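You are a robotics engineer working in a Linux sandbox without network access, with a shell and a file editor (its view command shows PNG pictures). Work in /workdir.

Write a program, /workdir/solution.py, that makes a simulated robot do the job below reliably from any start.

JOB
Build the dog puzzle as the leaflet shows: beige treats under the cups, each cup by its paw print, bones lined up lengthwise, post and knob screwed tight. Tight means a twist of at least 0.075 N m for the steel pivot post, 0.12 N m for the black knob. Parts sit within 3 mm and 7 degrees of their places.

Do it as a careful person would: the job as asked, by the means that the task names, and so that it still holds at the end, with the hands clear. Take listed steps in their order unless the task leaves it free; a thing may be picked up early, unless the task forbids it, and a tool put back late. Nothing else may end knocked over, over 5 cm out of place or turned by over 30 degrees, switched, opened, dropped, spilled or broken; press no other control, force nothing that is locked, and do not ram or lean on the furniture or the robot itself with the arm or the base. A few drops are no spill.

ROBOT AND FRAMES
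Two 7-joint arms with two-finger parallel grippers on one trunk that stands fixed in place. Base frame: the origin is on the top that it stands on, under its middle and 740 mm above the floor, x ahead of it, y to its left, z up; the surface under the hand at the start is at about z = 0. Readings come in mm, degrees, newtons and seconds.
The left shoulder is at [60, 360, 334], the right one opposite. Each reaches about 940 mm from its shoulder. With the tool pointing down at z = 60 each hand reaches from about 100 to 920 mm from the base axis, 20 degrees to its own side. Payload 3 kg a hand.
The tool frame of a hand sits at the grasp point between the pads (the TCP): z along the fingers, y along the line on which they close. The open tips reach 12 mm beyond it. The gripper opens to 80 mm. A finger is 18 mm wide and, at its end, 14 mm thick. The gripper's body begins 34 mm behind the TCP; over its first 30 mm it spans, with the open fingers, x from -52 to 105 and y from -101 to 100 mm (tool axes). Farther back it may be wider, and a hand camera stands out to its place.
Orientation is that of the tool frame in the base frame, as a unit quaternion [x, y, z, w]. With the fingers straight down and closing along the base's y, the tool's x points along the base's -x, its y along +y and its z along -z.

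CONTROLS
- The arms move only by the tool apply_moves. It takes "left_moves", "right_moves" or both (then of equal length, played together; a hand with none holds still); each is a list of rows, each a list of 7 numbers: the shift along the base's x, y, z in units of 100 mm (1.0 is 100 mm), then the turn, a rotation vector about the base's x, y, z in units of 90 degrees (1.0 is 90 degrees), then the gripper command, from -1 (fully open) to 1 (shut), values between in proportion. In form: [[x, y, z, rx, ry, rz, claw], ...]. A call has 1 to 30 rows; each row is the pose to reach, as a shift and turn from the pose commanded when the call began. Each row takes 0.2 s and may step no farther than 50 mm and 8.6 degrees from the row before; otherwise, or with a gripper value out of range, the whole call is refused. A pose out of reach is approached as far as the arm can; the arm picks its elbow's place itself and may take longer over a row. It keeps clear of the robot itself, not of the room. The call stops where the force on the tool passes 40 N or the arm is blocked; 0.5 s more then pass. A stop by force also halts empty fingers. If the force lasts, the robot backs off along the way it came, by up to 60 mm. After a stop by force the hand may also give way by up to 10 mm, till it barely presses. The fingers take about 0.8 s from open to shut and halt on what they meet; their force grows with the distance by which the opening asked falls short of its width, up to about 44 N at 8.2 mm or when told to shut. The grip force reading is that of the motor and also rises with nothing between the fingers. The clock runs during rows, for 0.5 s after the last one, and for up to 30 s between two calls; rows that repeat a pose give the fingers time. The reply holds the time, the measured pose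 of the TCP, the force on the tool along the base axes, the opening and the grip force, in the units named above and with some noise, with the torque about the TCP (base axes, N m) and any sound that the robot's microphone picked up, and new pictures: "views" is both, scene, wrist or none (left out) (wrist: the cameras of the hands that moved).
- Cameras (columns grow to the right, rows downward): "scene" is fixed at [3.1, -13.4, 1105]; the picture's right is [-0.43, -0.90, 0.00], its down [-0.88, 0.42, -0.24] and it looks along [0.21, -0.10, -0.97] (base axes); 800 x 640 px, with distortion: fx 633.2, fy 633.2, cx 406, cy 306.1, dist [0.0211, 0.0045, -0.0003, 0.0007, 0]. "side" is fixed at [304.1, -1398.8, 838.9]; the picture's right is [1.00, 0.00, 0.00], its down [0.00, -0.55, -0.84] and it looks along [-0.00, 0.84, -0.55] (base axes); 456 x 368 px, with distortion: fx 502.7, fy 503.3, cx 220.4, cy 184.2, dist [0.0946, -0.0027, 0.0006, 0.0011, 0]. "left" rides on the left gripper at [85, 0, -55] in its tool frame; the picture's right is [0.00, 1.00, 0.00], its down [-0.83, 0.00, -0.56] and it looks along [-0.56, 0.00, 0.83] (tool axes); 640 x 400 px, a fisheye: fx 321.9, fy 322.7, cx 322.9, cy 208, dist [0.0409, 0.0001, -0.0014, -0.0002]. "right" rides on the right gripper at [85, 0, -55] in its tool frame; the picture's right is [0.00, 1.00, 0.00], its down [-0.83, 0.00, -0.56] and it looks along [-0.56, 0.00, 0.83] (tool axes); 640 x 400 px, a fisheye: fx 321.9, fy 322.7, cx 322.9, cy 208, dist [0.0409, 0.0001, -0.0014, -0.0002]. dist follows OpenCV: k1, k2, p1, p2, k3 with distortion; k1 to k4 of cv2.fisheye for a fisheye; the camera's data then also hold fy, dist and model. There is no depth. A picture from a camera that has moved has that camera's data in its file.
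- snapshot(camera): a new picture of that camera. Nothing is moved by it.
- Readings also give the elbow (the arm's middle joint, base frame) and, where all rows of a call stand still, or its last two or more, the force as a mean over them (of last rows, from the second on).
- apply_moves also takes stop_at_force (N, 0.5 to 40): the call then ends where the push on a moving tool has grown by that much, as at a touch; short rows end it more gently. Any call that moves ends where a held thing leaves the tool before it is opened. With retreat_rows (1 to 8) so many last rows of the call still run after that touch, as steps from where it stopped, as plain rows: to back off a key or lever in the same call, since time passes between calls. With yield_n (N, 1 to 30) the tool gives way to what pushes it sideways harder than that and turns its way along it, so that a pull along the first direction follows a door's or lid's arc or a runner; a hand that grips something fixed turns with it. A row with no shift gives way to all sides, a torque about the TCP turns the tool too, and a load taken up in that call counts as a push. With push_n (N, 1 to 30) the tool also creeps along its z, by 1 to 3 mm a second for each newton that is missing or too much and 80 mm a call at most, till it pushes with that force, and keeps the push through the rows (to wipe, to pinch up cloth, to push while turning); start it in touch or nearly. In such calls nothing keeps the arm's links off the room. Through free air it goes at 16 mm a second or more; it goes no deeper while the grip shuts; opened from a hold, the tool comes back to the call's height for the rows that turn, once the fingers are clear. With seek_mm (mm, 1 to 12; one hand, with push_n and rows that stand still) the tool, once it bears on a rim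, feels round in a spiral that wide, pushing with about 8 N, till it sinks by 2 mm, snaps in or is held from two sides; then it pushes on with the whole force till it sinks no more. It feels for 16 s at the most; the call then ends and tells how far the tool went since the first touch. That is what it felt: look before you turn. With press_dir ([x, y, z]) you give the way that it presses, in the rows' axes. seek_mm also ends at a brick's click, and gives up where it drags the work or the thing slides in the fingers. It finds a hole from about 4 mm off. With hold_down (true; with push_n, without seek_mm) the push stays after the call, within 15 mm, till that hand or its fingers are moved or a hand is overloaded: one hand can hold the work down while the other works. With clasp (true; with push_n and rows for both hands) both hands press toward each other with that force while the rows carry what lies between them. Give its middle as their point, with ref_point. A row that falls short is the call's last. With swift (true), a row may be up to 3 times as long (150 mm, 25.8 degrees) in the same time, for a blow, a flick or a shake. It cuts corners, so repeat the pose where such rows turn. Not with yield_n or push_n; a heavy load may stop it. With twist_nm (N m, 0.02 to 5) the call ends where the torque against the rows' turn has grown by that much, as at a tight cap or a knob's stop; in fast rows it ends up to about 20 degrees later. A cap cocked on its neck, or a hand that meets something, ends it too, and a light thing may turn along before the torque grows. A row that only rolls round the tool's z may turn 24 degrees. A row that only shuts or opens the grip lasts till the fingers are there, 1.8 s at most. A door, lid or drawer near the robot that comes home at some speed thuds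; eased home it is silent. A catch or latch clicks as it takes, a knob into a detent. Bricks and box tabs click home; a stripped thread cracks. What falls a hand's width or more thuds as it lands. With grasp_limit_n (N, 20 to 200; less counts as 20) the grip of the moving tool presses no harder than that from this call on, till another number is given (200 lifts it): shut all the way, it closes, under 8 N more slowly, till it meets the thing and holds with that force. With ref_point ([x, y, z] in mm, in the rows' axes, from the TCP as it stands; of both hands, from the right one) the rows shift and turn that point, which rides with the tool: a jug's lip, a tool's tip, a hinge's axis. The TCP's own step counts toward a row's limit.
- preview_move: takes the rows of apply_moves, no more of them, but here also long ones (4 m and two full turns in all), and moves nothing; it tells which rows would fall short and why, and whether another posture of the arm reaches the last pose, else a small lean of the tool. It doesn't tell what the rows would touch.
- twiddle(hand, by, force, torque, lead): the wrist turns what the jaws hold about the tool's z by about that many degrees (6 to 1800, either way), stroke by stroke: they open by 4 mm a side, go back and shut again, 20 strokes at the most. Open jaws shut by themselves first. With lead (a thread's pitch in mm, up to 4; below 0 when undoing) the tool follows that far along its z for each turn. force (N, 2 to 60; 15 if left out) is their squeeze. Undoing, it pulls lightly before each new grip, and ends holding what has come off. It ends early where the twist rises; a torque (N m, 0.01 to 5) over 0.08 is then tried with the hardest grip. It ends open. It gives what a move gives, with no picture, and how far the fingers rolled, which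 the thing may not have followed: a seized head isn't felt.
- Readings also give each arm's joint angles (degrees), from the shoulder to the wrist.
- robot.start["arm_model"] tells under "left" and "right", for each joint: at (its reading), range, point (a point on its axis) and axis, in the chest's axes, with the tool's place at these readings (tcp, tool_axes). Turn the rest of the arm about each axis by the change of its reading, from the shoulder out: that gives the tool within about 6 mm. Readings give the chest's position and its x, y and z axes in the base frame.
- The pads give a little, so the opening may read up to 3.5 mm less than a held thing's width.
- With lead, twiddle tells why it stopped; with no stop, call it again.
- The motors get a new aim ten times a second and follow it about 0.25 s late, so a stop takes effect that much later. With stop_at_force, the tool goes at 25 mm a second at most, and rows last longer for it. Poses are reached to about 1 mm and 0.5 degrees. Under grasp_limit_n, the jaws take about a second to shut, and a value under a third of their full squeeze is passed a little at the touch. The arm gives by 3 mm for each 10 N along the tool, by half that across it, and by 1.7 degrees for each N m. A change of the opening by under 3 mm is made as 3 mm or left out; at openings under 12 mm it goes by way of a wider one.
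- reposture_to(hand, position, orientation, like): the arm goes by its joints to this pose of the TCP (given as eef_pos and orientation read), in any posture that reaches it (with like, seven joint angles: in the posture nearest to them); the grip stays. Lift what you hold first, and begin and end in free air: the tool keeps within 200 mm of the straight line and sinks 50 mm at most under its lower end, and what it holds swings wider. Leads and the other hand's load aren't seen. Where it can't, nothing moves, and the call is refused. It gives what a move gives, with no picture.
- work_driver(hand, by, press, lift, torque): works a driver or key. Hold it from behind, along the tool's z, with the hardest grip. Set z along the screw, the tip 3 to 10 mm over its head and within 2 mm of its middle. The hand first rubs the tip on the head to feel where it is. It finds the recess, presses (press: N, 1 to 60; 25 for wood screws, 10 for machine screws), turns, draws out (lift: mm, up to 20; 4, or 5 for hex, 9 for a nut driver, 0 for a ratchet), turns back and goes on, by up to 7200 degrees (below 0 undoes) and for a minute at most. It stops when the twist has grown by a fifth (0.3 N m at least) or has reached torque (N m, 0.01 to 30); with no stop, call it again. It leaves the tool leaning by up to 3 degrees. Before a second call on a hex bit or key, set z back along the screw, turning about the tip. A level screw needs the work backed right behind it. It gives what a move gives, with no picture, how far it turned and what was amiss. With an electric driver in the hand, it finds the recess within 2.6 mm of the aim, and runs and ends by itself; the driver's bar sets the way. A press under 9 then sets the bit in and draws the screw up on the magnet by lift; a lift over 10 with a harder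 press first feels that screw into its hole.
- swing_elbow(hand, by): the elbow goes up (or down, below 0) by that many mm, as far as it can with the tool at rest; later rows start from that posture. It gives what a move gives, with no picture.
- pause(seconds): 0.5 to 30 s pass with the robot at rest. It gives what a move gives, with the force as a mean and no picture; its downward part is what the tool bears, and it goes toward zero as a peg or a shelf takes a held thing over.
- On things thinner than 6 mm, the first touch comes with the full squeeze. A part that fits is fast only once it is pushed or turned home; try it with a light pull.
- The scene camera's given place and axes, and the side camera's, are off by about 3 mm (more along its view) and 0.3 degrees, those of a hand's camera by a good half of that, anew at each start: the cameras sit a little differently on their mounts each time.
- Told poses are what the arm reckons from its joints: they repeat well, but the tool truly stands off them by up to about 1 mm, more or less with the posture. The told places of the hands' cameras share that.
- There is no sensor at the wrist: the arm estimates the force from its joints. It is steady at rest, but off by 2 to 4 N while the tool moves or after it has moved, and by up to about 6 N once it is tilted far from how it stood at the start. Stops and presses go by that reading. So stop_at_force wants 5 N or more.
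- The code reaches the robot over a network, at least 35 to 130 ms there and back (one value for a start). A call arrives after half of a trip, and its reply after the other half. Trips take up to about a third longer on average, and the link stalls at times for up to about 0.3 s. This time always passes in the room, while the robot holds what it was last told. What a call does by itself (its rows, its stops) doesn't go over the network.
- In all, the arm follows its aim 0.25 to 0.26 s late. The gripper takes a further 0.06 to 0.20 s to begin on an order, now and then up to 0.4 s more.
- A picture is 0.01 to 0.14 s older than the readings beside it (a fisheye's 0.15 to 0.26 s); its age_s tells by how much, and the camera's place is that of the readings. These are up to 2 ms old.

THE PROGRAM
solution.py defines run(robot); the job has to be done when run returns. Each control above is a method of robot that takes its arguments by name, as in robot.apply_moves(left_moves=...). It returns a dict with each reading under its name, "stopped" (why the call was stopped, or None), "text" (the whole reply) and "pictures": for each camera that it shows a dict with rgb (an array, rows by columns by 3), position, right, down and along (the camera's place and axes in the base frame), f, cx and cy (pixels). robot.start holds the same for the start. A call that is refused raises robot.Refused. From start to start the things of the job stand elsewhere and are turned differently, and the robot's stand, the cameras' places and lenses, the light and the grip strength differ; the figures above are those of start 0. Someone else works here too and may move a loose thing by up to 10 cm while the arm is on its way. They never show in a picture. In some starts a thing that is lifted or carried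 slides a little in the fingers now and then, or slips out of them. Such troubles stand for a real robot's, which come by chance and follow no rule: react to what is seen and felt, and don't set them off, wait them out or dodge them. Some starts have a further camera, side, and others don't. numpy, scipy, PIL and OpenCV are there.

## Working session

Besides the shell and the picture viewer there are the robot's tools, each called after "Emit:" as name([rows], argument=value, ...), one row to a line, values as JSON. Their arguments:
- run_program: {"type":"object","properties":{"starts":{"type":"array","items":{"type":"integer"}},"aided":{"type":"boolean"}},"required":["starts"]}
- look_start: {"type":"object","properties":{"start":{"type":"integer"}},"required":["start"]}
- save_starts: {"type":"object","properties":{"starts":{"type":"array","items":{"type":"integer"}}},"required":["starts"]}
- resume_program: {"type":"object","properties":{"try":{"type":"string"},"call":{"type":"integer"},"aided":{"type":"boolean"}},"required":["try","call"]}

Start 0 reads:
time_s: 0.0
left_eef_pos: [635.9, 37.5, 339.8]
left_orientation: [0.0, 1.0, 0.0, 0.0]
left_wrist_force: [0.0, 0.0, 0.0]
left_torque: [0.0, 0.0, 0.0]
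left_gripper_width: 79.9
left_finger_force: 0.0
left_joint angles: [25.0, 19.6, 5.1, 90.9, -1.8, 69.5, 30.4]
left_elbow: [223.2, 276.0, 604.0]
right_eef_pos: [436.0, -507.6, 355.4]
right_orientation: [-0.001, 1.0, 0.0, 0.0]
right_wrist_force: [0.0, 0.0, 0.0]
right_torque: [0.0, 0.0, 0.0]
right_gripper_width: 79.9
right_finger_force: 0.0
right_joint angles: [-21.4, -26.3, -0.1, 141.9, 0.0, 64.4, -21.5]
right_elbow: [-1.1, -335.8, 654.1]
chest position: [0.1, 0.1, 334.2]
chest axes: [[1.0, 0.0004, 0.0], [-0.0004, 1.0, 0.0], [0.0, 0.0, 1.0]]
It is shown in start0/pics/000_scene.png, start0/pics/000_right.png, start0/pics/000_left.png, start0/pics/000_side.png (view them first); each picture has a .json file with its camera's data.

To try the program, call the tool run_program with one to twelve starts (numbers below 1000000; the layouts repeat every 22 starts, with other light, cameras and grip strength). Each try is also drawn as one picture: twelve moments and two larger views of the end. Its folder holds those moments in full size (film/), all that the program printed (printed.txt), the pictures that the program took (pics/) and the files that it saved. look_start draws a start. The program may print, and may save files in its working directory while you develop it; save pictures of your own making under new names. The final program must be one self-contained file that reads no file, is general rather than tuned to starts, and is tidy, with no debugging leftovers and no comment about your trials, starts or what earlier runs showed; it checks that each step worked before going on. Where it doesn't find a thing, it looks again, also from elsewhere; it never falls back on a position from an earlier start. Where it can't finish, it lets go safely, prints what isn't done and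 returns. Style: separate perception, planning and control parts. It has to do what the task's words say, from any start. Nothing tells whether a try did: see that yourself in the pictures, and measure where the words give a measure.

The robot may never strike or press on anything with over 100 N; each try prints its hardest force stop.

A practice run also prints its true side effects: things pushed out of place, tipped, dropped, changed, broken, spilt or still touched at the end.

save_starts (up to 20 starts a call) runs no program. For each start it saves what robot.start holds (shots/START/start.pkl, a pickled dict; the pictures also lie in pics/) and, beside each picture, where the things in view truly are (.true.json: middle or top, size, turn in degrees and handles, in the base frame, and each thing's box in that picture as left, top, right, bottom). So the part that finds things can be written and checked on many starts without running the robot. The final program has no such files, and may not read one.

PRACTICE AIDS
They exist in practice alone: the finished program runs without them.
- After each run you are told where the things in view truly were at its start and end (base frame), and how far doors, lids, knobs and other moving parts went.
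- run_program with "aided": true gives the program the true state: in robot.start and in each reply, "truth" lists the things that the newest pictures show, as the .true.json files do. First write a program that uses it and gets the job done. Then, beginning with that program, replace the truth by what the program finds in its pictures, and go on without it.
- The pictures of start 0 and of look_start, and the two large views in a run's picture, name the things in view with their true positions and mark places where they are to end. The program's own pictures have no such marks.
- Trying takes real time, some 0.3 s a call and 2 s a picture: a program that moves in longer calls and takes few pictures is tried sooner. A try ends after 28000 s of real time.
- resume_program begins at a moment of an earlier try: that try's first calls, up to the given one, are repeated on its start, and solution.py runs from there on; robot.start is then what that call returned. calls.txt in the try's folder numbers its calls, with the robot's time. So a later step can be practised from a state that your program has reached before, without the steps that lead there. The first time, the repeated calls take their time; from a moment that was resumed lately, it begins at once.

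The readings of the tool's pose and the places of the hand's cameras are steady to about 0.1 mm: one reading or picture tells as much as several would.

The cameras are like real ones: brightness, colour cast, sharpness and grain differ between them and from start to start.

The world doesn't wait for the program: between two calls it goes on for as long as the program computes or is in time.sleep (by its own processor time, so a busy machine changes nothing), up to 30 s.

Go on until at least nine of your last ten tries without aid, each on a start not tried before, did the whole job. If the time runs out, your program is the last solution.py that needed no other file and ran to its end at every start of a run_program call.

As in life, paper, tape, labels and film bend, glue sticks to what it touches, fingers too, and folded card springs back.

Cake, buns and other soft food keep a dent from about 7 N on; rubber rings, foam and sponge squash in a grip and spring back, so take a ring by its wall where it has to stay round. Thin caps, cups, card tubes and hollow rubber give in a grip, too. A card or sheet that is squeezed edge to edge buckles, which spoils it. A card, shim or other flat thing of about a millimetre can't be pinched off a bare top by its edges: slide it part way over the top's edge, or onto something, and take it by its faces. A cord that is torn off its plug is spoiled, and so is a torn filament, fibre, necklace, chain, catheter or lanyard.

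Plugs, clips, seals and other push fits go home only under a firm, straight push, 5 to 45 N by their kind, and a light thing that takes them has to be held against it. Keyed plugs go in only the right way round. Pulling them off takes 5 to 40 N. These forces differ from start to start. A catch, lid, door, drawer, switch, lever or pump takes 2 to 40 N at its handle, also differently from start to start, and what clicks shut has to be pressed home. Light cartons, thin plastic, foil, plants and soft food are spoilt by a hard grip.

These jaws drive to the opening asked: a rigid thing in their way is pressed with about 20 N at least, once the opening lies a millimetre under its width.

```bash
cd /workdir; ls -laR . | head -50; for f in start0/pics/*.json; do echo $f; cat $f; echo; done; nproc; free -g; python3 -c "import cv2, numpy, scipy; print(cv2.__version__, numpy.__version__, scipy.__version__)"; pip list 2>/dev/null
```

```text
.:
total 16
drwxr-xr-x  4 agent agent 4096 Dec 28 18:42 .
drwxr-xr-x 22 root  root  4096 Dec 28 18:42 ..
drwxr-xr-x  2 agent agent 4096 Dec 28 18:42 pics
drwxr-xr-x  3 agent agent 4096 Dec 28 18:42 start0

./pics:
total 8
drwxr-xr-x 2 agent agent 4096 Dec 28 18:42 .
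drwxr-xr-x 4 agent agent 4096 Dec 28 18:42 ..

./start0:
total 12
drwxr-xr-x 3 agent agent 4096 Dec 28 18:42 .
drwxr-xr-x 4 agent agent 4096 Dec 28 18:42 ..
drwxr-xr-x 2 agent agent 4096 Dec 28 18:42 pics

./start0/pics:
total 1632
drwxr-xr-x 2 agent agent   4096 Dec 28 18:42 .
drwxr-xr-x 3 agent agent   4096 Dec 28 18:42 ..
-rw-r--r-- 1 agent agent    269 Jan  1  1970 000_left.json
-rw-r--r-- 1 agent agent 302481 Jan  1  1970 000_left.png
-rw-r--r-- 1 agent agent    270 Jan  1  1970 000_right.json
-rw-r--r-- 1 agent agent 392119 Jan  1  1970 000_right.png
-rw-r--r-- 1 agent agent    272 Jan  1  1970 000_scene.json
-rw-r--r-- 1 agent agent 689618 Jan  1  1970 000_scene.png
-rw-r--r-- 1 agent agent    270 Jan  1  1970 000_side.json
-rw-r--r-- 1 agent agent 256505 Jan  1  1970 000_side.png
start0/pics/000_left.json
{"position": [550.7, 37.4, 395.1], "right": [-0.0018, 1.0, -0.0003], "down": [0.8277, 0.0016, 0.5612], "along": [0.5611, 0.0008, -0.8277], "f": 321.9, "cx": 322.9, "cy": 208.0, "fy": 322.7, "dist": [0.0409, 0.0001, -0.0014, -0.0002], "model": "fisheye", "age_s": 0.247}
start0/pics/000_right.json
{"position": [350.7, -506.9, 410.3], "right": [-0.0017, 1.0, -0.0003], "down": [0.8279, 0.0016, 0.5609], "along": [0.5609, 0.0007, -0.8279], "f": 321.9, "cx": 322.9, "cy": 208.0, "fy": 322.7, "dist": [0.0409, 0.0001, -0.0014, -0.0002], "model": "fisheye", "age_s": 0.19}
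start0/pics/000_scene.json
{"position": [3.1, -13.4, 1105.0], "right": [-0.428, -0.9038, 0.0], "down": [-0.8781, 0.4159, -0.2367], "along": [0.2139, -0.1013, -0.9716], "f": 633.2, "cx": 406.0, "cy": 306.1, "fy": 633.2, "dist": [0.0211, 0.0045, -0.0003, 0.0007, 0], "model": "radial", "age_s": 0.098}
start0/pics/000_side.json
{"position": [304.1, -1398.8, 838.9], "right": [1.0, 0.0018, 0.0], "down": [0.001, -0.5462, -0.8377], "along": [-0.0015, 0.8377, -0.5462], "f": 502.7, "cx": 220.4, "cy": 184.2, "fy": 503.3, "dist": [0.0946, -0.0027, 0.0006, 0.0011, 0], "model": "radial", "age_s": 0.105}
2
               total        used        free      shared  buff/cache   available
Mem:               3           0           3           0           0           3
Swap:              0           0           0
4.12.0 2.3.5 1.16.1
```

View /workdir/start0/pics/000_scene.png

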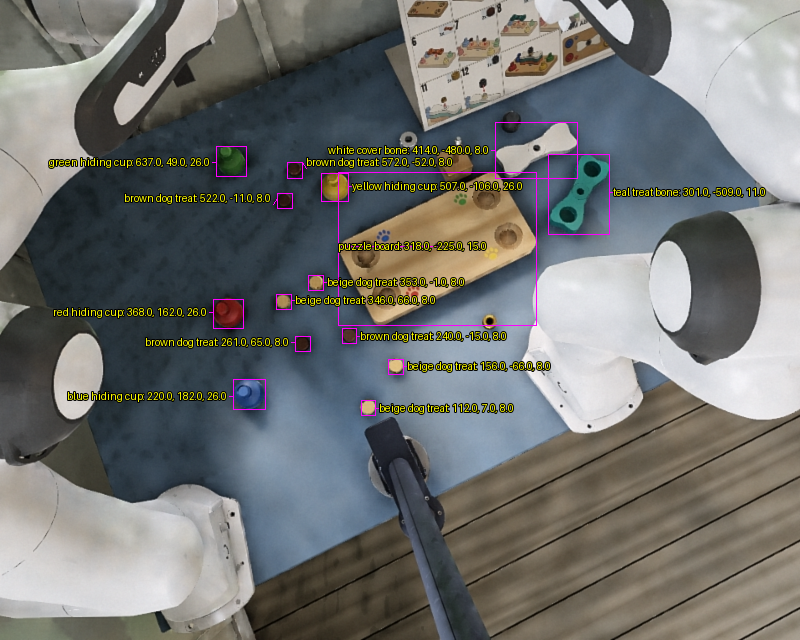

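View /workdir/start0/pics/000_right.png

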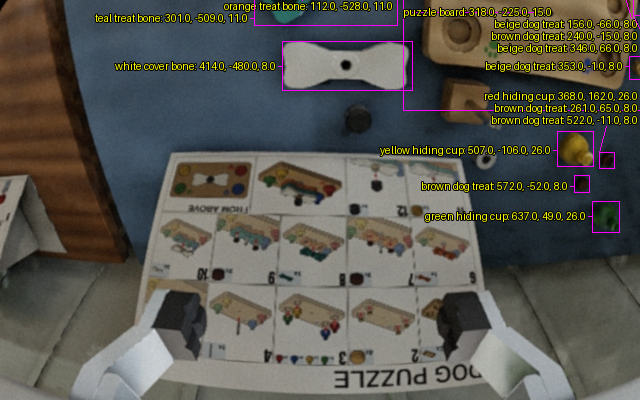

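View /workdir/start0/pics/000_left.png

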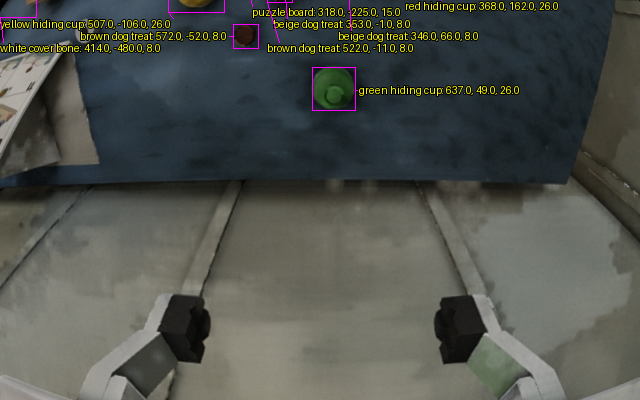

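View /workdir/start0/pics/000_side.png

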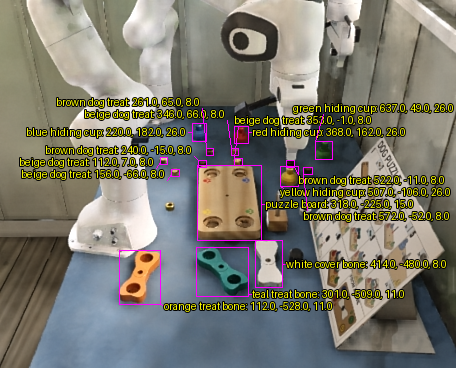

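Emit:
save_starts(starts=[0,1,2,3,4,5,6,7,8,9,10,11,12,13,14,15,16,17,18,19])

```text
shots/0: start.pkl, pics/000_scene.true.json, pics/000_right.true.json, pics/000_left.true.json, pics/000_side.true.json
shots/1: start.pkl, pics/000_scene.true.json, pics/000_right.true.json, pics/000_left.true.json, pics/000_side.true.json
shots/2: start.pkl, pics/000_scene.true.json, pics/000_right.true.json, pics/000_left.true.json, pics/000_side.true.json
shots/3: start.pkl, pics/000_scene.true.json, pics/000_right.true.json, pics/000_left.true.json, pics/000_side.true.json
shots/4: start.pkl, pics/000_scene.true.json, pics/000_right.true.json, pics/000_left.true.json, pics/000_side.true.json
shots/5: start.pkl, pics/000_scene.true.json, pics/000_right.true.json, pics/000_left.true.json, pics/000_side.true.json
shots/6: start.pkl, pics/000_scene.true.json, pics/000_right.true.json, pics/000_left.true.json, pics/000_side.true.json
shots/7: start.pkl, pics/000_scene.true.json, pics/000_right.true.json, pics/000_left.true.json, pics/000_side.true.json
shots/8: start.pkl, pics/000_scene.true.json, pics/000_right.true.json, pics/000_left.true.json, pics/000_side.true.json
shots/9: start.pkl, pics/000_scene.true.json, pics/000_right.true.json, pics/000_left.true.json, pics/000_side.true.json
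shots/10: start.pkl, pics/000_scene.true.json, pics/000_right.true.json, pics/000_left.true.json, pics/000_side.true.json
shots/11: start.pkl, pics/000_scene.true.json, pics/000_right.true.json, pics/000_left.true.json, pics/000_side.true.json
shots/12: start.pkl, pics/000_scene.true.json, pics/000_right.true.json, pics/000_left.true.json, pics/000_side.true.json
shots/13: start.pkl, pics/000_scene.true.json, pics/000_right.true.json, pics/000_left.true.json, pics/000_side.true.json
shots/14: start.pkl, pics/000_scene.true.json, pics/000_right.true.json, pics/000_left.true.json, pics/000_side.true.json
shots/15: start.pkl, pics/000_scene.true.json, pics/000_right.true.json, pics/000_left.true.json, pics/000_side.true.json
shots/16: start.pkl, pics/000_scene.true.json, pics/000_right.true.json, pics/000_left.true.json, pics/000_side.true.json
shots/17: start.pkl, pics/000_scene.true.json, pics/000_right.true.json, pics/000_left.true.json, pics/000_side.true.json
shots/18: start.pkl, pics/000_scene.true.json, pics/000_right.true.json, pics/000_left.true.json, pics/000_side.true.json
shots/19: start.pkl, pics/000_scene.true.json, pics/000_right.true.json, pics/000_left.true.json, pics/000_side.true.json
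```

Emit:
save_starts(starts=[20,21])

```text
shots/20: start.pkl, pics/000_scene.true.json, pics/000_right.true.json, pics/000_left.true.json, pics/000_side.true.json
shots/21: start.pkl, pics/000_scene.true.json, pics/000_right.true.json, pics/000_left.true.json, pics/000_side.true.json
```

```bash
cd /workdir; ls shots/0 shots/0/pics; cat shots/0/pics/000_scene.true.json; echo; cat shots/0/pics/000_side.true.json; echo; python3 -c "
import pickle
s=pickle.load(open('shots/0/start.pkl','rb'))
for k,v in s.items():
    if k=='pictures':
        for c,p in v.items(): print(c,{a:(b if a!='rgb' else b.shape) for a,b in p.items()})
    else: print(k,':',v)
"
```

```text
shots/0:
pics
start.pkl

shots/0/pics:
000_left.json
000_left.png
000_left.true.json
000_right.json
000_right.png
000_right.true.json
000_scene.json
000_scene.png
000_scene.true.json
000_side.json
000_side.png
000_side.true.json
{"time_s": 0.0, "things": [{"name": "puzzle board", "centre": [318.0, -225.0, 15.0], "size": [324.0, 164.0, 30.0], "yaw": -89.0, "tilt": 0, "foot_top_z": [0.0, 30.0], "box": [338, 172, 536, 325]}, {"name": "beige dog treat", "centre": [156.0, -66.0, 8.0], "size": [25.0, 25.0, 15.0], "yaw": 114.0, "tilt": 0, "foot_top_z": [0.0, 15.0], "box": [388, 359, 403, 374]}, {"name": "red hiding cup", "centre": [368.0, 162.0, 26.0], "size": [50.0, 50.0, 51.0], "yaw": 21.0, "tilt": 0, "foot_top_z": [0.0, 51.0], "box": [213, 299, 243, 328]}, {"name": "beige dog treat", "centre": [112.0, 7.0, 8.0], "size": [25.0, 25.0, 15.0], "yaw": -60.0, "tilt": 0, "foot_top_z": [0.0, 15.0], "box": [361, 400, 375, 415]}, {"name": "blue hiding cup", "centre": [220.0, 182.0, 26.0], "size": [50.0, 50.0, 51.0], "yaw": -44.0, "tilt": 0, "foot_top_z": [0.0, 51.0], "box": [233, 379, 265, 409]}, {"name": "beige dog treat",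 "centre": [353.0, -1.0, 8.0], "size": [25.0, 25.0, 15.0], "yaw": -104.0, "tilt": 0, "foot_top_z": [0.0, 15.0], "box": [308, 275, 323, 290]}, {"name": "yellow hiding cup", "centre": [507.0, -106.0, 26.0], "size": [50.0, 50.0, 51.0], "yaw": 54.0, "tilt": 0, "foot_top_z": [0.0, 51.0], "box": [321, 173, 348, 201]}, {"name": "beige dog treat", "centre": [346.0, 66.0, 8.0], "size": [25.0, 25.0, 15.0], "yaw": -170.0, "tilt": 0, "foot_top_z": [0.0, 15.0], "box": [276, 294, 291, 309]}, {"name": "green hiding cup", "centre": [637.0, 49.0, 26.0], "size": [50.0, 50.0, 51.0], "yaw": -67.0, "tilt": 0, "foot_top_z": [0.0, 51.0], "box": [216, 146, 246, 176]}, {"name": "orange treat bone", "centre": [112.0, -528.0, 11.0], "size": [148.0, 52.0, 21.0], "yaw": 80.0, "tilt": 0, "foot_top_z": [0.0, 21.0]}, {"name": "brown dog treat", "centre": [240.0, -15.0, 8.0], "size": [25.0, 25.0, 15.0], "yaw": 23.0, "tilt": 0, "foot_top_z": [0.0, 15.0], "box": [342, 328, 356, 343]}, {"name": "brown dog treat", "centre": [261.0, 65.0, 8.0], "size": [25.0, 25.0, 15.0], "yaw": -113.0, "tilt": 0, "foot_top_z": [0.0, 15.0], "box": [295, 336, 310, 351]}, {"name": "teal treat bone", "centre": [301.0, -509.0, 11.0], "size": [148.0, 52.0, 21.0], "yaw": -54.0, "tilt": 0, "foot_top_z": [0.0, 21.0], "box": [548, 154, 609, 234]}, {"name": "brown dog treat", "centre": [522.0, -11.0, 8.0], "size": [25.0, 25.0, 15.0], "yaw": -147.0, "tilt": 0, "foot_top_z": [0.0, 15.0], "box": [277, 193, 292, 208]}, {"name": "brown dog treat", "centre": [572.0, -52.0, 8.0], "size": [25.0, 25.0, 15.0], "yaw": -173.0, "tilt": 0, "foot_top_z": [0.0, 15.0], "box": [287, 162, 302, 178]}, {"name": "white cover bone", "centre": [414.0, -480.0, 8.0], "size": [148.0, 52.0, 15.0], "yaw": -90.0, "tilt": 0, "foot_top_z": [0.0, 15.0], "box": [495,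 122, 577, 178]}]}
{"time_s": 0.0, "things": [{"name": "puzzle board", "centre": [318.0, -225.0, 15.0], "size": [324.0, 164.0, 30.0], "yaw": -89.0, "tilt": 0, "foot_top_z": [0.0, 30.0], "box": [197, 165, 261, 240]}, {"name": "beige dog treat", "centre": [156.0, -66.0, 8.0], "size": [25.0, 25.0, 15.0], "yaw": 114.0, "tilt": 0, "foot_top_z": [0.0, 15.0], "box": [171, 169, 179, 176]}, {"name": "red hiding cup", "centre": [368.0, 162.0, 26.0], "size": [50.0, 50.0, 51.0], "yaw": 21.0, "tilt": 0, "foot_top_z": [0.0, 51.0], "box": [234, 126, 248, 143]}, {"name": "beige dog treat", "centre": [112.0, 7.0, 8.0], "size": [25.0, 25.0, 15.0], "yaw": -60.0, "tilt": 0, "foot_top_z": [0.0, 15.0], "box": [160, 157, 167, 164]}, {"name": "blue hiding cup", "centre": [220.0, 182.0, 26.0], "size": [50.0, 50.0, 51.0], "yaw": -44.0, "tilt": 0, "foot_top_z": [0.0, 51.0], "box": [192, 123, 206, 141]}, {"name": "beige dog treat", "centre": [353.0, -1.0, 8.0], "size": [25.0, 25.0, 15.0], "yaw": -104.0, "tilt": 0, "foot_top_z": [0.0, 15.0], "box": [234, 158, 242, 165]}, {"name": "yellow hiding cup", "centre": [507.0, -106.0, 26.0], "size": [50.0, 50.0, 51.0], "yaw": 54.0, "tilt": 0, "foot_top_z": [0.0, 51.0], "box": [280, 166, 298, 186]}, {"name": "beige dog treat", "centre": [346.0, 66.0, 8.0], "size": [25.0, 25.0, 15.0], "yaw": -170.0, "tilt": 0, "foot_top_z": [0.0, 15.0], "box": [231, 148, 238, 155]}, {"name": "green hiding cup", "centre": [637.0, 49.0, 26.0], "size": [50.0, 50.0, 51.0], "yaw": -67.0, "tilt": 0, "foot_top_z": [0.0, 51.0], "box": [315, 141, 332, 159]}, {"name": "orange treat bone", "centre": [112.0, -528.0, 11.0], "size": [148.0, 52.0, 21.0], "yaw": 80.0, "tilt": 0, "foot_top_z": [0.0, 21.0], "box": [119, 250, 160, 304]}, {"name": "brown dog treat", "centre": [240.0, -15.0, 8.0],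 "size": [25.0, 25.0, 15.0], "yaw": 23.0, "tilt": 0, "foot_top_z": [0.0, 15.0], "box": [198, 160, 206, 167]}, {"name": "brown dog treat", "centre": [261.0, 65.0, 8.0], "size": [25.0, 25.0, 15.0], "yaw": -113.0, "tilt": 0, "foot_top_z": [0.0, 15.0], "box": [206, 148, 213, 155]}, {"name": "teal treat bone", "centre": [301.0, -509.0, 11.0], "size": [148.0, 52.0, 21.0], "yaw": -54.0, "tilt": 0, "foot_top_z": [0.0, 21.0], "box": [196, 247, 248, 296]}, {"name": "brown dog treat", "centre": [522.0, -11.0, 8.0], "size": [25.0, 25.0, 15.0], "yaw": -147.0, "tilt": 0, "foot_top_z": [0.0, 15.0], "box": [286, 160, 294, 167]}, {"name": "brown dog treat", "centre": [572.0, -52.0, 8.0], "size": [25.0, 25.0, 15.0], "yaw": -173.0, "tilt": 0, "foot_top_z": [0.0, 15.0], "box": [303, 167, 312, 174]}, {"name": "white cover bone", "centre": [414.0, -480.0, 8.0], "size": [148.0, 52.0, 15.0], "yaw": -90.0, "tilt": 0, "foot_top_z": [0.0, 15.0], "box": [255, 240, 282, 287]}]}
stopped : None
text : time_s: 0.0
left_eef_pos: [635.9, 37.5, 339.8]
left_orientation: [0.0, 1.0, 0.0, 0.0]
left_wrist_force: [0.0, 0.0, 0.0]
left_torque: [0.0, 0.0, 0.0]
left_gripper_width: 79.9
left_finger_force: 0.0
left_joint angles: [25.0, 19.6, 5.1, 90.9, -1.8, 69.5, 30.4]
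left_elbow: [223.2, 276.0, 604.0]
right_eef_pos: [436.0, -507.6, 355.4]
right_orientation: [-0.001, 1.0, 0.0, 0.0]
right_wrist_force: [0.0, 0.0, 0.0]
right_torque: [0.0, 0.0, 0.0]
right_gripper_width: 79.9
right_finger_force: 0.0
right_joint angles: [-21.4, -26.3, -0.1, 141.9, 0.0, 64.4, -21.5]
right_elbow: [-1.1, -335.8, 654.1]
chest position: [0.1, 0.1, 334.2]
chest axes: [[1.0, 0.0004, 0.0], [-0.0004, 1.0, 0.0], [0.0, 0.0, 1.0]]
time_s : 0.0
left_eef_pos : [635.9, 37.5, 339.8]
left_orientation : [0.0, 1.0, 0.0, 0.0]
left_wrist_force : [0.0, 0.0, 0.0]
left_torque : [0.0, 0.0, 0.0]
left_gripper_width : 79.9
left_finger_force : 0.0
left_joint angles : [25.0, 19.6, 5.1, 90.9, -1.8, 69.5, 30.4]
left_elbow : [223.2, 276.0, 604.0]
right_eef_pos : [436.0, -507.6, 355.4]
right_orientation : [-0.001, 1.0, 0.0, 0.0]
right_wrist_force : [0.0, 0.0, 0.0]
right_torque : [0.0, 0.0, 0.0]
right_gripper_width : 79.9
right_finger_force : 0.0
right_joint angles : [-21.4, -26.3, -0.1, 141.9, 0.0, 64.4, -21.5]
right_elbow : [-1.1, -335.8, 654.1]
chest position : [0.1, 0.1, 334.2]
chest axes : [[1.0, 0.0004, 0.0], [-0.0004, 1.0, 0.0], [0.0, 0.0, 1.0]]
scene {'position': array([   3.1,  -13.4, 1105. ]), 'right': array([-0.428 , -0.9038,  0.    ]), 'down': array([-0.8781,  0.4159, -0.2367]), 'along': array([ 0.2139, -0.1013, -0.9716]), 'f': 633.2, 'cx': 406.0, 'cy': 306.1, 'fy': 633.2, 'dist': array([ 0.0211,  0.0045, -0.0003,  0.0007,  0.    ]), 'model': 'radial', 'age_s': 0.098, 'rgb': (640, 800, 3)}
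right {'position': array([ 350.7, -506.9,  410.3]), 'right': array([-1.7e-03,  1.0e+00, -3.0e-04]), 'down': array([0.8279, 0.0016, 0.5609]), 'along': array([ 5.609e-01,  7.000e-04, -8.279e-01]), 'f': 321.9, 'cx': 322.9, 'cy': 208.0, 'fy': 322.7, 'dist': array([ 0.0409,  0.0001, -0.0014, -0.0002]), 'model': 'fisheye', 'age_s': 0.19, 'rgb': (400, 640, 3)}
left {'position': array([550.7,  37.4, 395.1]), 'right': array([-1.8e-03,  1.0e+00, -3.0e-04]), 'down': array([0.8277, 0.0016, 0.5612]), 'along': array([ 5.611e-01,  8.000e-04, -8.277e-01]), 'f': 321.9, 'cx': 322.9, 'cy': 208.0, 'fy': 322.7, 'dist': array([ 0.0409,  0.0001, -0.0014, -0.0002]), 'model': 'fisheye', 'age_s': 0.247, 'rgb': (400, 640, 3)}
side {'position': array([  304.1, -1398.8,   838.9]), 'right': array([1.    , 0.0018, 0.    ]), 'down': array([ 0.001 , -0.5462, -0.8377]), 'along': array([-0.0015,  0.8377, -0.5462]), 'f': 502.7, 'cx': 220.4, 'cy': 184.2, 'fy': 503.3, 'dist': array([ 0.0946, -0.0027,  0.0006,  0.0011,  0.    ]), 'model': 'radial', 'age_s': 0.105, 'rgb': (368, 456, 3)}
arm_model : {'left': {'at': [24.95, 19.63, 5.08, 90.93, -1.8, 69.52, 30.39], 'range': [[-164.0, 164.0], [-99.0, 99.0], [-164.0, 164.0], [6.0, 174.0], [-164.0, 164.0], [-33.0, 179.0], [-209.0, 119.0]], 'point': [[60.0, 360.0, 0.0], [60.0, 360.0, 0.0], [156.3, 315.2, 297.7], [223.4, 275.9, 270.1], [559.9, 81.7, 212.9], [559.9, 81.7, 212.9], [635.8, 37.2, 105.9]], 'axis': [[0.0, 0.0, -1.0], [0.4218, 0.9067, 0.0], [-0.3046, 0.1417, -0.9419], [0.4958, 0.8679, -0.0298], [-0.8082, 0.4737, 0.35], [0.5056, 0.8628, -0.0003], [0.0003, 0.0002, 1.0]], 'slides': [False, False, False, False, False, False, False], 'tcp': [635.8, 37.2, 5.9], 'tool_axes': [[-1.0, -0.0004, 0.0003], [-0.0004, 1.0, -0.0002], [-0.0003, -0.0002, -1.0]]}, 'right': {'at':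 [-21.4, -26.31, -0.05, 141.89, -0.02, 64.44, -21.46], 'range': [[-164.0, 164.0], [-99.0, 99.0], [-164.0, 164.0], [6.0, 174.0], [-164.0, 164.0], [-33.0, 179.0], [-209.0, 119.0]], 'point': [[60.0, -360.0, 0.0], [60.0, -360.0, 0.0], [-70.4, -308.9, 283.3], [-1.6, -336.0, 319.9], [354.0, -475.6, 228.5], [354.0, -475.6, 228.5], [435.9, -507.7, 121.5]], 'axis': [[0.0, 0.0, 1.0], [0.3648, 0.9311, 0.0], [-0.4127, 0.1617, 0.8964], [0.3656, 0.9308, 0.0004], [0.8396, -0.3296, -0.4318], [0.3654, 0.9309, 0.0], [-0.0002, 0.0001, -1.0]], 'slides': [False, False, False, False, False, False, False], 'tcp': [435.9, -507.7, 21.5], 'tool_axes': [[-1.0, -0.0005, 0.0002], [-0.0005, 1.0, 0.0001], [-0.0002, 0.0001, -1.0]]}}
```

```bash
cd /workdir; mkdir -p tmp; cat > tmp/mont.py <<'E'
import pickle, numpy as np, cv2
for g in range(4):
    ims=[]
    for s in range(g*6, g*6+6):
        if s<22:
            st=pickle.load(open(f'shots/{s}/start.pkl','rb'))
            im=st['pictures']['scene']['rgb'][:,:,::-1].copy()
            print(s, im.shape, list(st['pictures']), st['pictures']['scene']['position'], st['pictures']['scene']['along'], st['pictures']['scene']['f'], st['left_eef_pos'], st['right_eef_pos'], st['chest position'])
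            im=cv2.resize(im,(800,640))
            cv2.putText(im,str(s),(10,30),0,1,(0,0,255),2)
        else: im=np.zeros((640,800,3),np.uint8)
        ims.append(im)
    m=np.vstack([np.hstack(ims[:3]),np.hstack(ims[3:])])
    cv2.imwrite(f'tmp/m{g}.jpg',cv2.resize(m,None,fx=0.83,fy=0.83,interpolation=cv2.INTER_AREA))
E
python3 tmp/mont.py
```

```text
0 (640, 800, 3) ['scene', 'right', 'left', 'side'] [   3.1  -13.4 1105. ] [ 0.2139 -0.1013 -0.9716] 633.2 [635.9, 37.5, 339.8] [436.0, -507.6, 355.4] [0.1, 0.1, 334.2]
1 (640, 800, 3) ['scene', 'right', 'left', 'side'] [-123.9   47.2 1461.1] [ 0.2447 -0.0961 -0.9648] 879.0 [619.3, 29.7, 273.5] [421.6, -487.8, 260.2] [0.2, 0.0, 334.0]
2 (640, 800, 3) ['scene', 'right', 'left', 'side'] [  46.   -96.9 1148.6] [ 0.1746 -0.0162 -0.9845] 706.8 [621.9, -45.6, 247.6] [494.8, -437.5, 294.8] [-0.0, 0.0, 334.0]
3 (640, 800, 3) ['scene', 'right', 'left', 'side'] [ -55.1   20.5 1150.6] [ 0.2696 -0.1098 -0.9567] 689.3 [557.0, -55.3, 346.4] [363.3, -462.2, 259.3] [0.0, -0.1, 333.9]
4 (640, 800, 3) ['scene', 'right', 'left', 'side'] [-100.8   45.5 1129. ] [ 0.2886  0.1813 -0.9401] 627.7 [473.5, 499.1, 355.5] [553.7, 81.5, 327.4] [0.0, 0.1, 333.9]
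5 (640, 800, 3) ['scene', 'right', 'left', 'side'] [-122.7  -60.2 1108.1] [ 0.3927 -0.0911 -0.9151] 862.6 [596.9, 145.9, 328.5] [459.5, -366.2, 329.4] [-0.1, -0.1, 333.9]
6 (640, 800, 3) ['scene', 'right', 'left', 'side'] [ 576.7 -184.4 1140.1] [-0.2891 -0.0429 -0.9563] 643.3 [636.8, 161.5, 352.0] [437.2, -346.8, 282.8] [-0.1, -0.1, 334.0]
7 (640, 800, 3) ['scene', 'right', 'left', 'side'] [-119.4   58.8 1131.6] [ 0.3002 -0.0915 -0.9495] 688.3 [532.4, 206.1, 316.7] [545.0, -259.1, 323.6] [0.2, 0.1, 334.0]
8 (640, 800, 3) ['scene', 'right', 'left', 'side'] [  71.1 -366.6 1172.7] [ 0.2691  0.1695 -0.9481] 655.3 [569.3, 18.1, 314.9] [491.0, -387.0, 263.6] [0.2, -0.1, 334.0]
9 (640, 800, 3) ['scene', 'right', 'left', 'side'] [  44.3  133.1 1497.9] [ 0.2079  0.0792 -0.9749] 881.0 [353.0, 448.2, 292.3] [616.2, 83.0, 285.9] [-0.1, -0.0, 334.1]
10 (640, 800, 3) ['scene', 'right', 'left', 'side'] [ -15.6   78.4 1179.2] [ 0.1832 -0.0234 -0.9828] 683.4 [554.6, 296.5, 355.6] [570.7, -189.9, 309.6] [0.0, -0.1, 333.9]
11 (640, 800, 3) ['scene', 'right', 'left', 'side'] [  64.    29.8 1104.5] [ 0.1561 -0.1936 -0.9686] 618.3 [555.7, -66.1, 296.5] [370.0, -518.8, 348.7] [-0.1, -0.0, 333.8]
12 (640, 800, 3) ['scene', 'right', 'left', 'side'] [-102.1   19.   891.2] [ 0.4042  0.1332 -0.9049] 358.1 [424.2, 508.2, 290.8] [480.0, 69.6, 273.4] [0.1, 0.0, 333.9]
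13 (640, 800, 3) ['scene', 'right', 'left', 'side'] [ 269.2  158.  1090.7] [-0.052  -0.2592 -0.9644] 660.8 [673.5, 113.9, 314.9] [400.1, -350.2, 312.8] [-0.1, -0.0, 333.8]
14 (640, 800, 3) ['scene', 'right', 'left', 'side'] [ 136.5  -84.7 1170.9] [ 0.084  -0.0183 -0.9963] 672.0 [612.0, -80.0, 306.9] [421.1, -453.5, 274.1] [-0.0, -0.0, 333.9]
15 (640, 800, 3) ['scene', 'right', 'left', 'side'] [  76.2   -2.8 1166.4] [ 0.1    -0.0321 -0.9945] 607.0 [556.8, 61.8, 326.5] [383.8, -360.3, 312.1] [-0.1, -0.0, 334.0]
16 (640, 800, 3) ['scene', 'right', 'left', 'side'] [ 212.3   55.2 1202.8] [-0.0229 -0.1199 -0.9925] 657.8 [641.7, 80.9, 292.3] [694.4, -360.6, 291.8] [0.1, 0.0, 334.0]
17 (640, 800, 3) ['scene', 'right', 'left', 'side'] [ 506.8 -272.9 1174.9] [-0.1991  0.0019 -0.98  ] 705.3 [515.0, 4.2, 282.5] [417.4, -356.3, 305.0] [0.2, 0.2, 333.9]
18 (640, 800, 3) ['scene', 'right', 'left', 'side'] [-99.   13.8 892.6] [ 0.4361  0.099  -0.8944] 318.1 [448.8, 469.8, 355.4] [484.4, 29.8, 263.9] [0.1, 0.0, 334.1]
19 (640, 800, 3) ['scene', 'right', 'left', 'side'] [ -57.5   22.3 1125.9] [ 0.2603 -0.0798 -0.9622] 633.7 [568.4, 102.3, 263.5] [496.4, -336.3, 354.8] [-0.1, 0.1, 333.8]
20 (640, 800, 3) ['scene', 'right', 'left', 'side'] [  17.2  153.2 1064. ] [ 0.3663 -0.1048 -0.9246] 721.0 [559.2, 369.3, 272.6] [604.4, -123.3, 352.0] [-0.0, -0.1, 334.0]
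21 (640, 800, 3) ['scene', 'right', 'left', 'side'] [ 4.0200e+01 -5.0000e-01  1.0776e+03] [ 0.2143 -0.1197 -0.9694] 641.6 [669.9, 48.8, 264.1] [472.0, -478.0, 316.3] [0.1, -0.1, 334.1]
```

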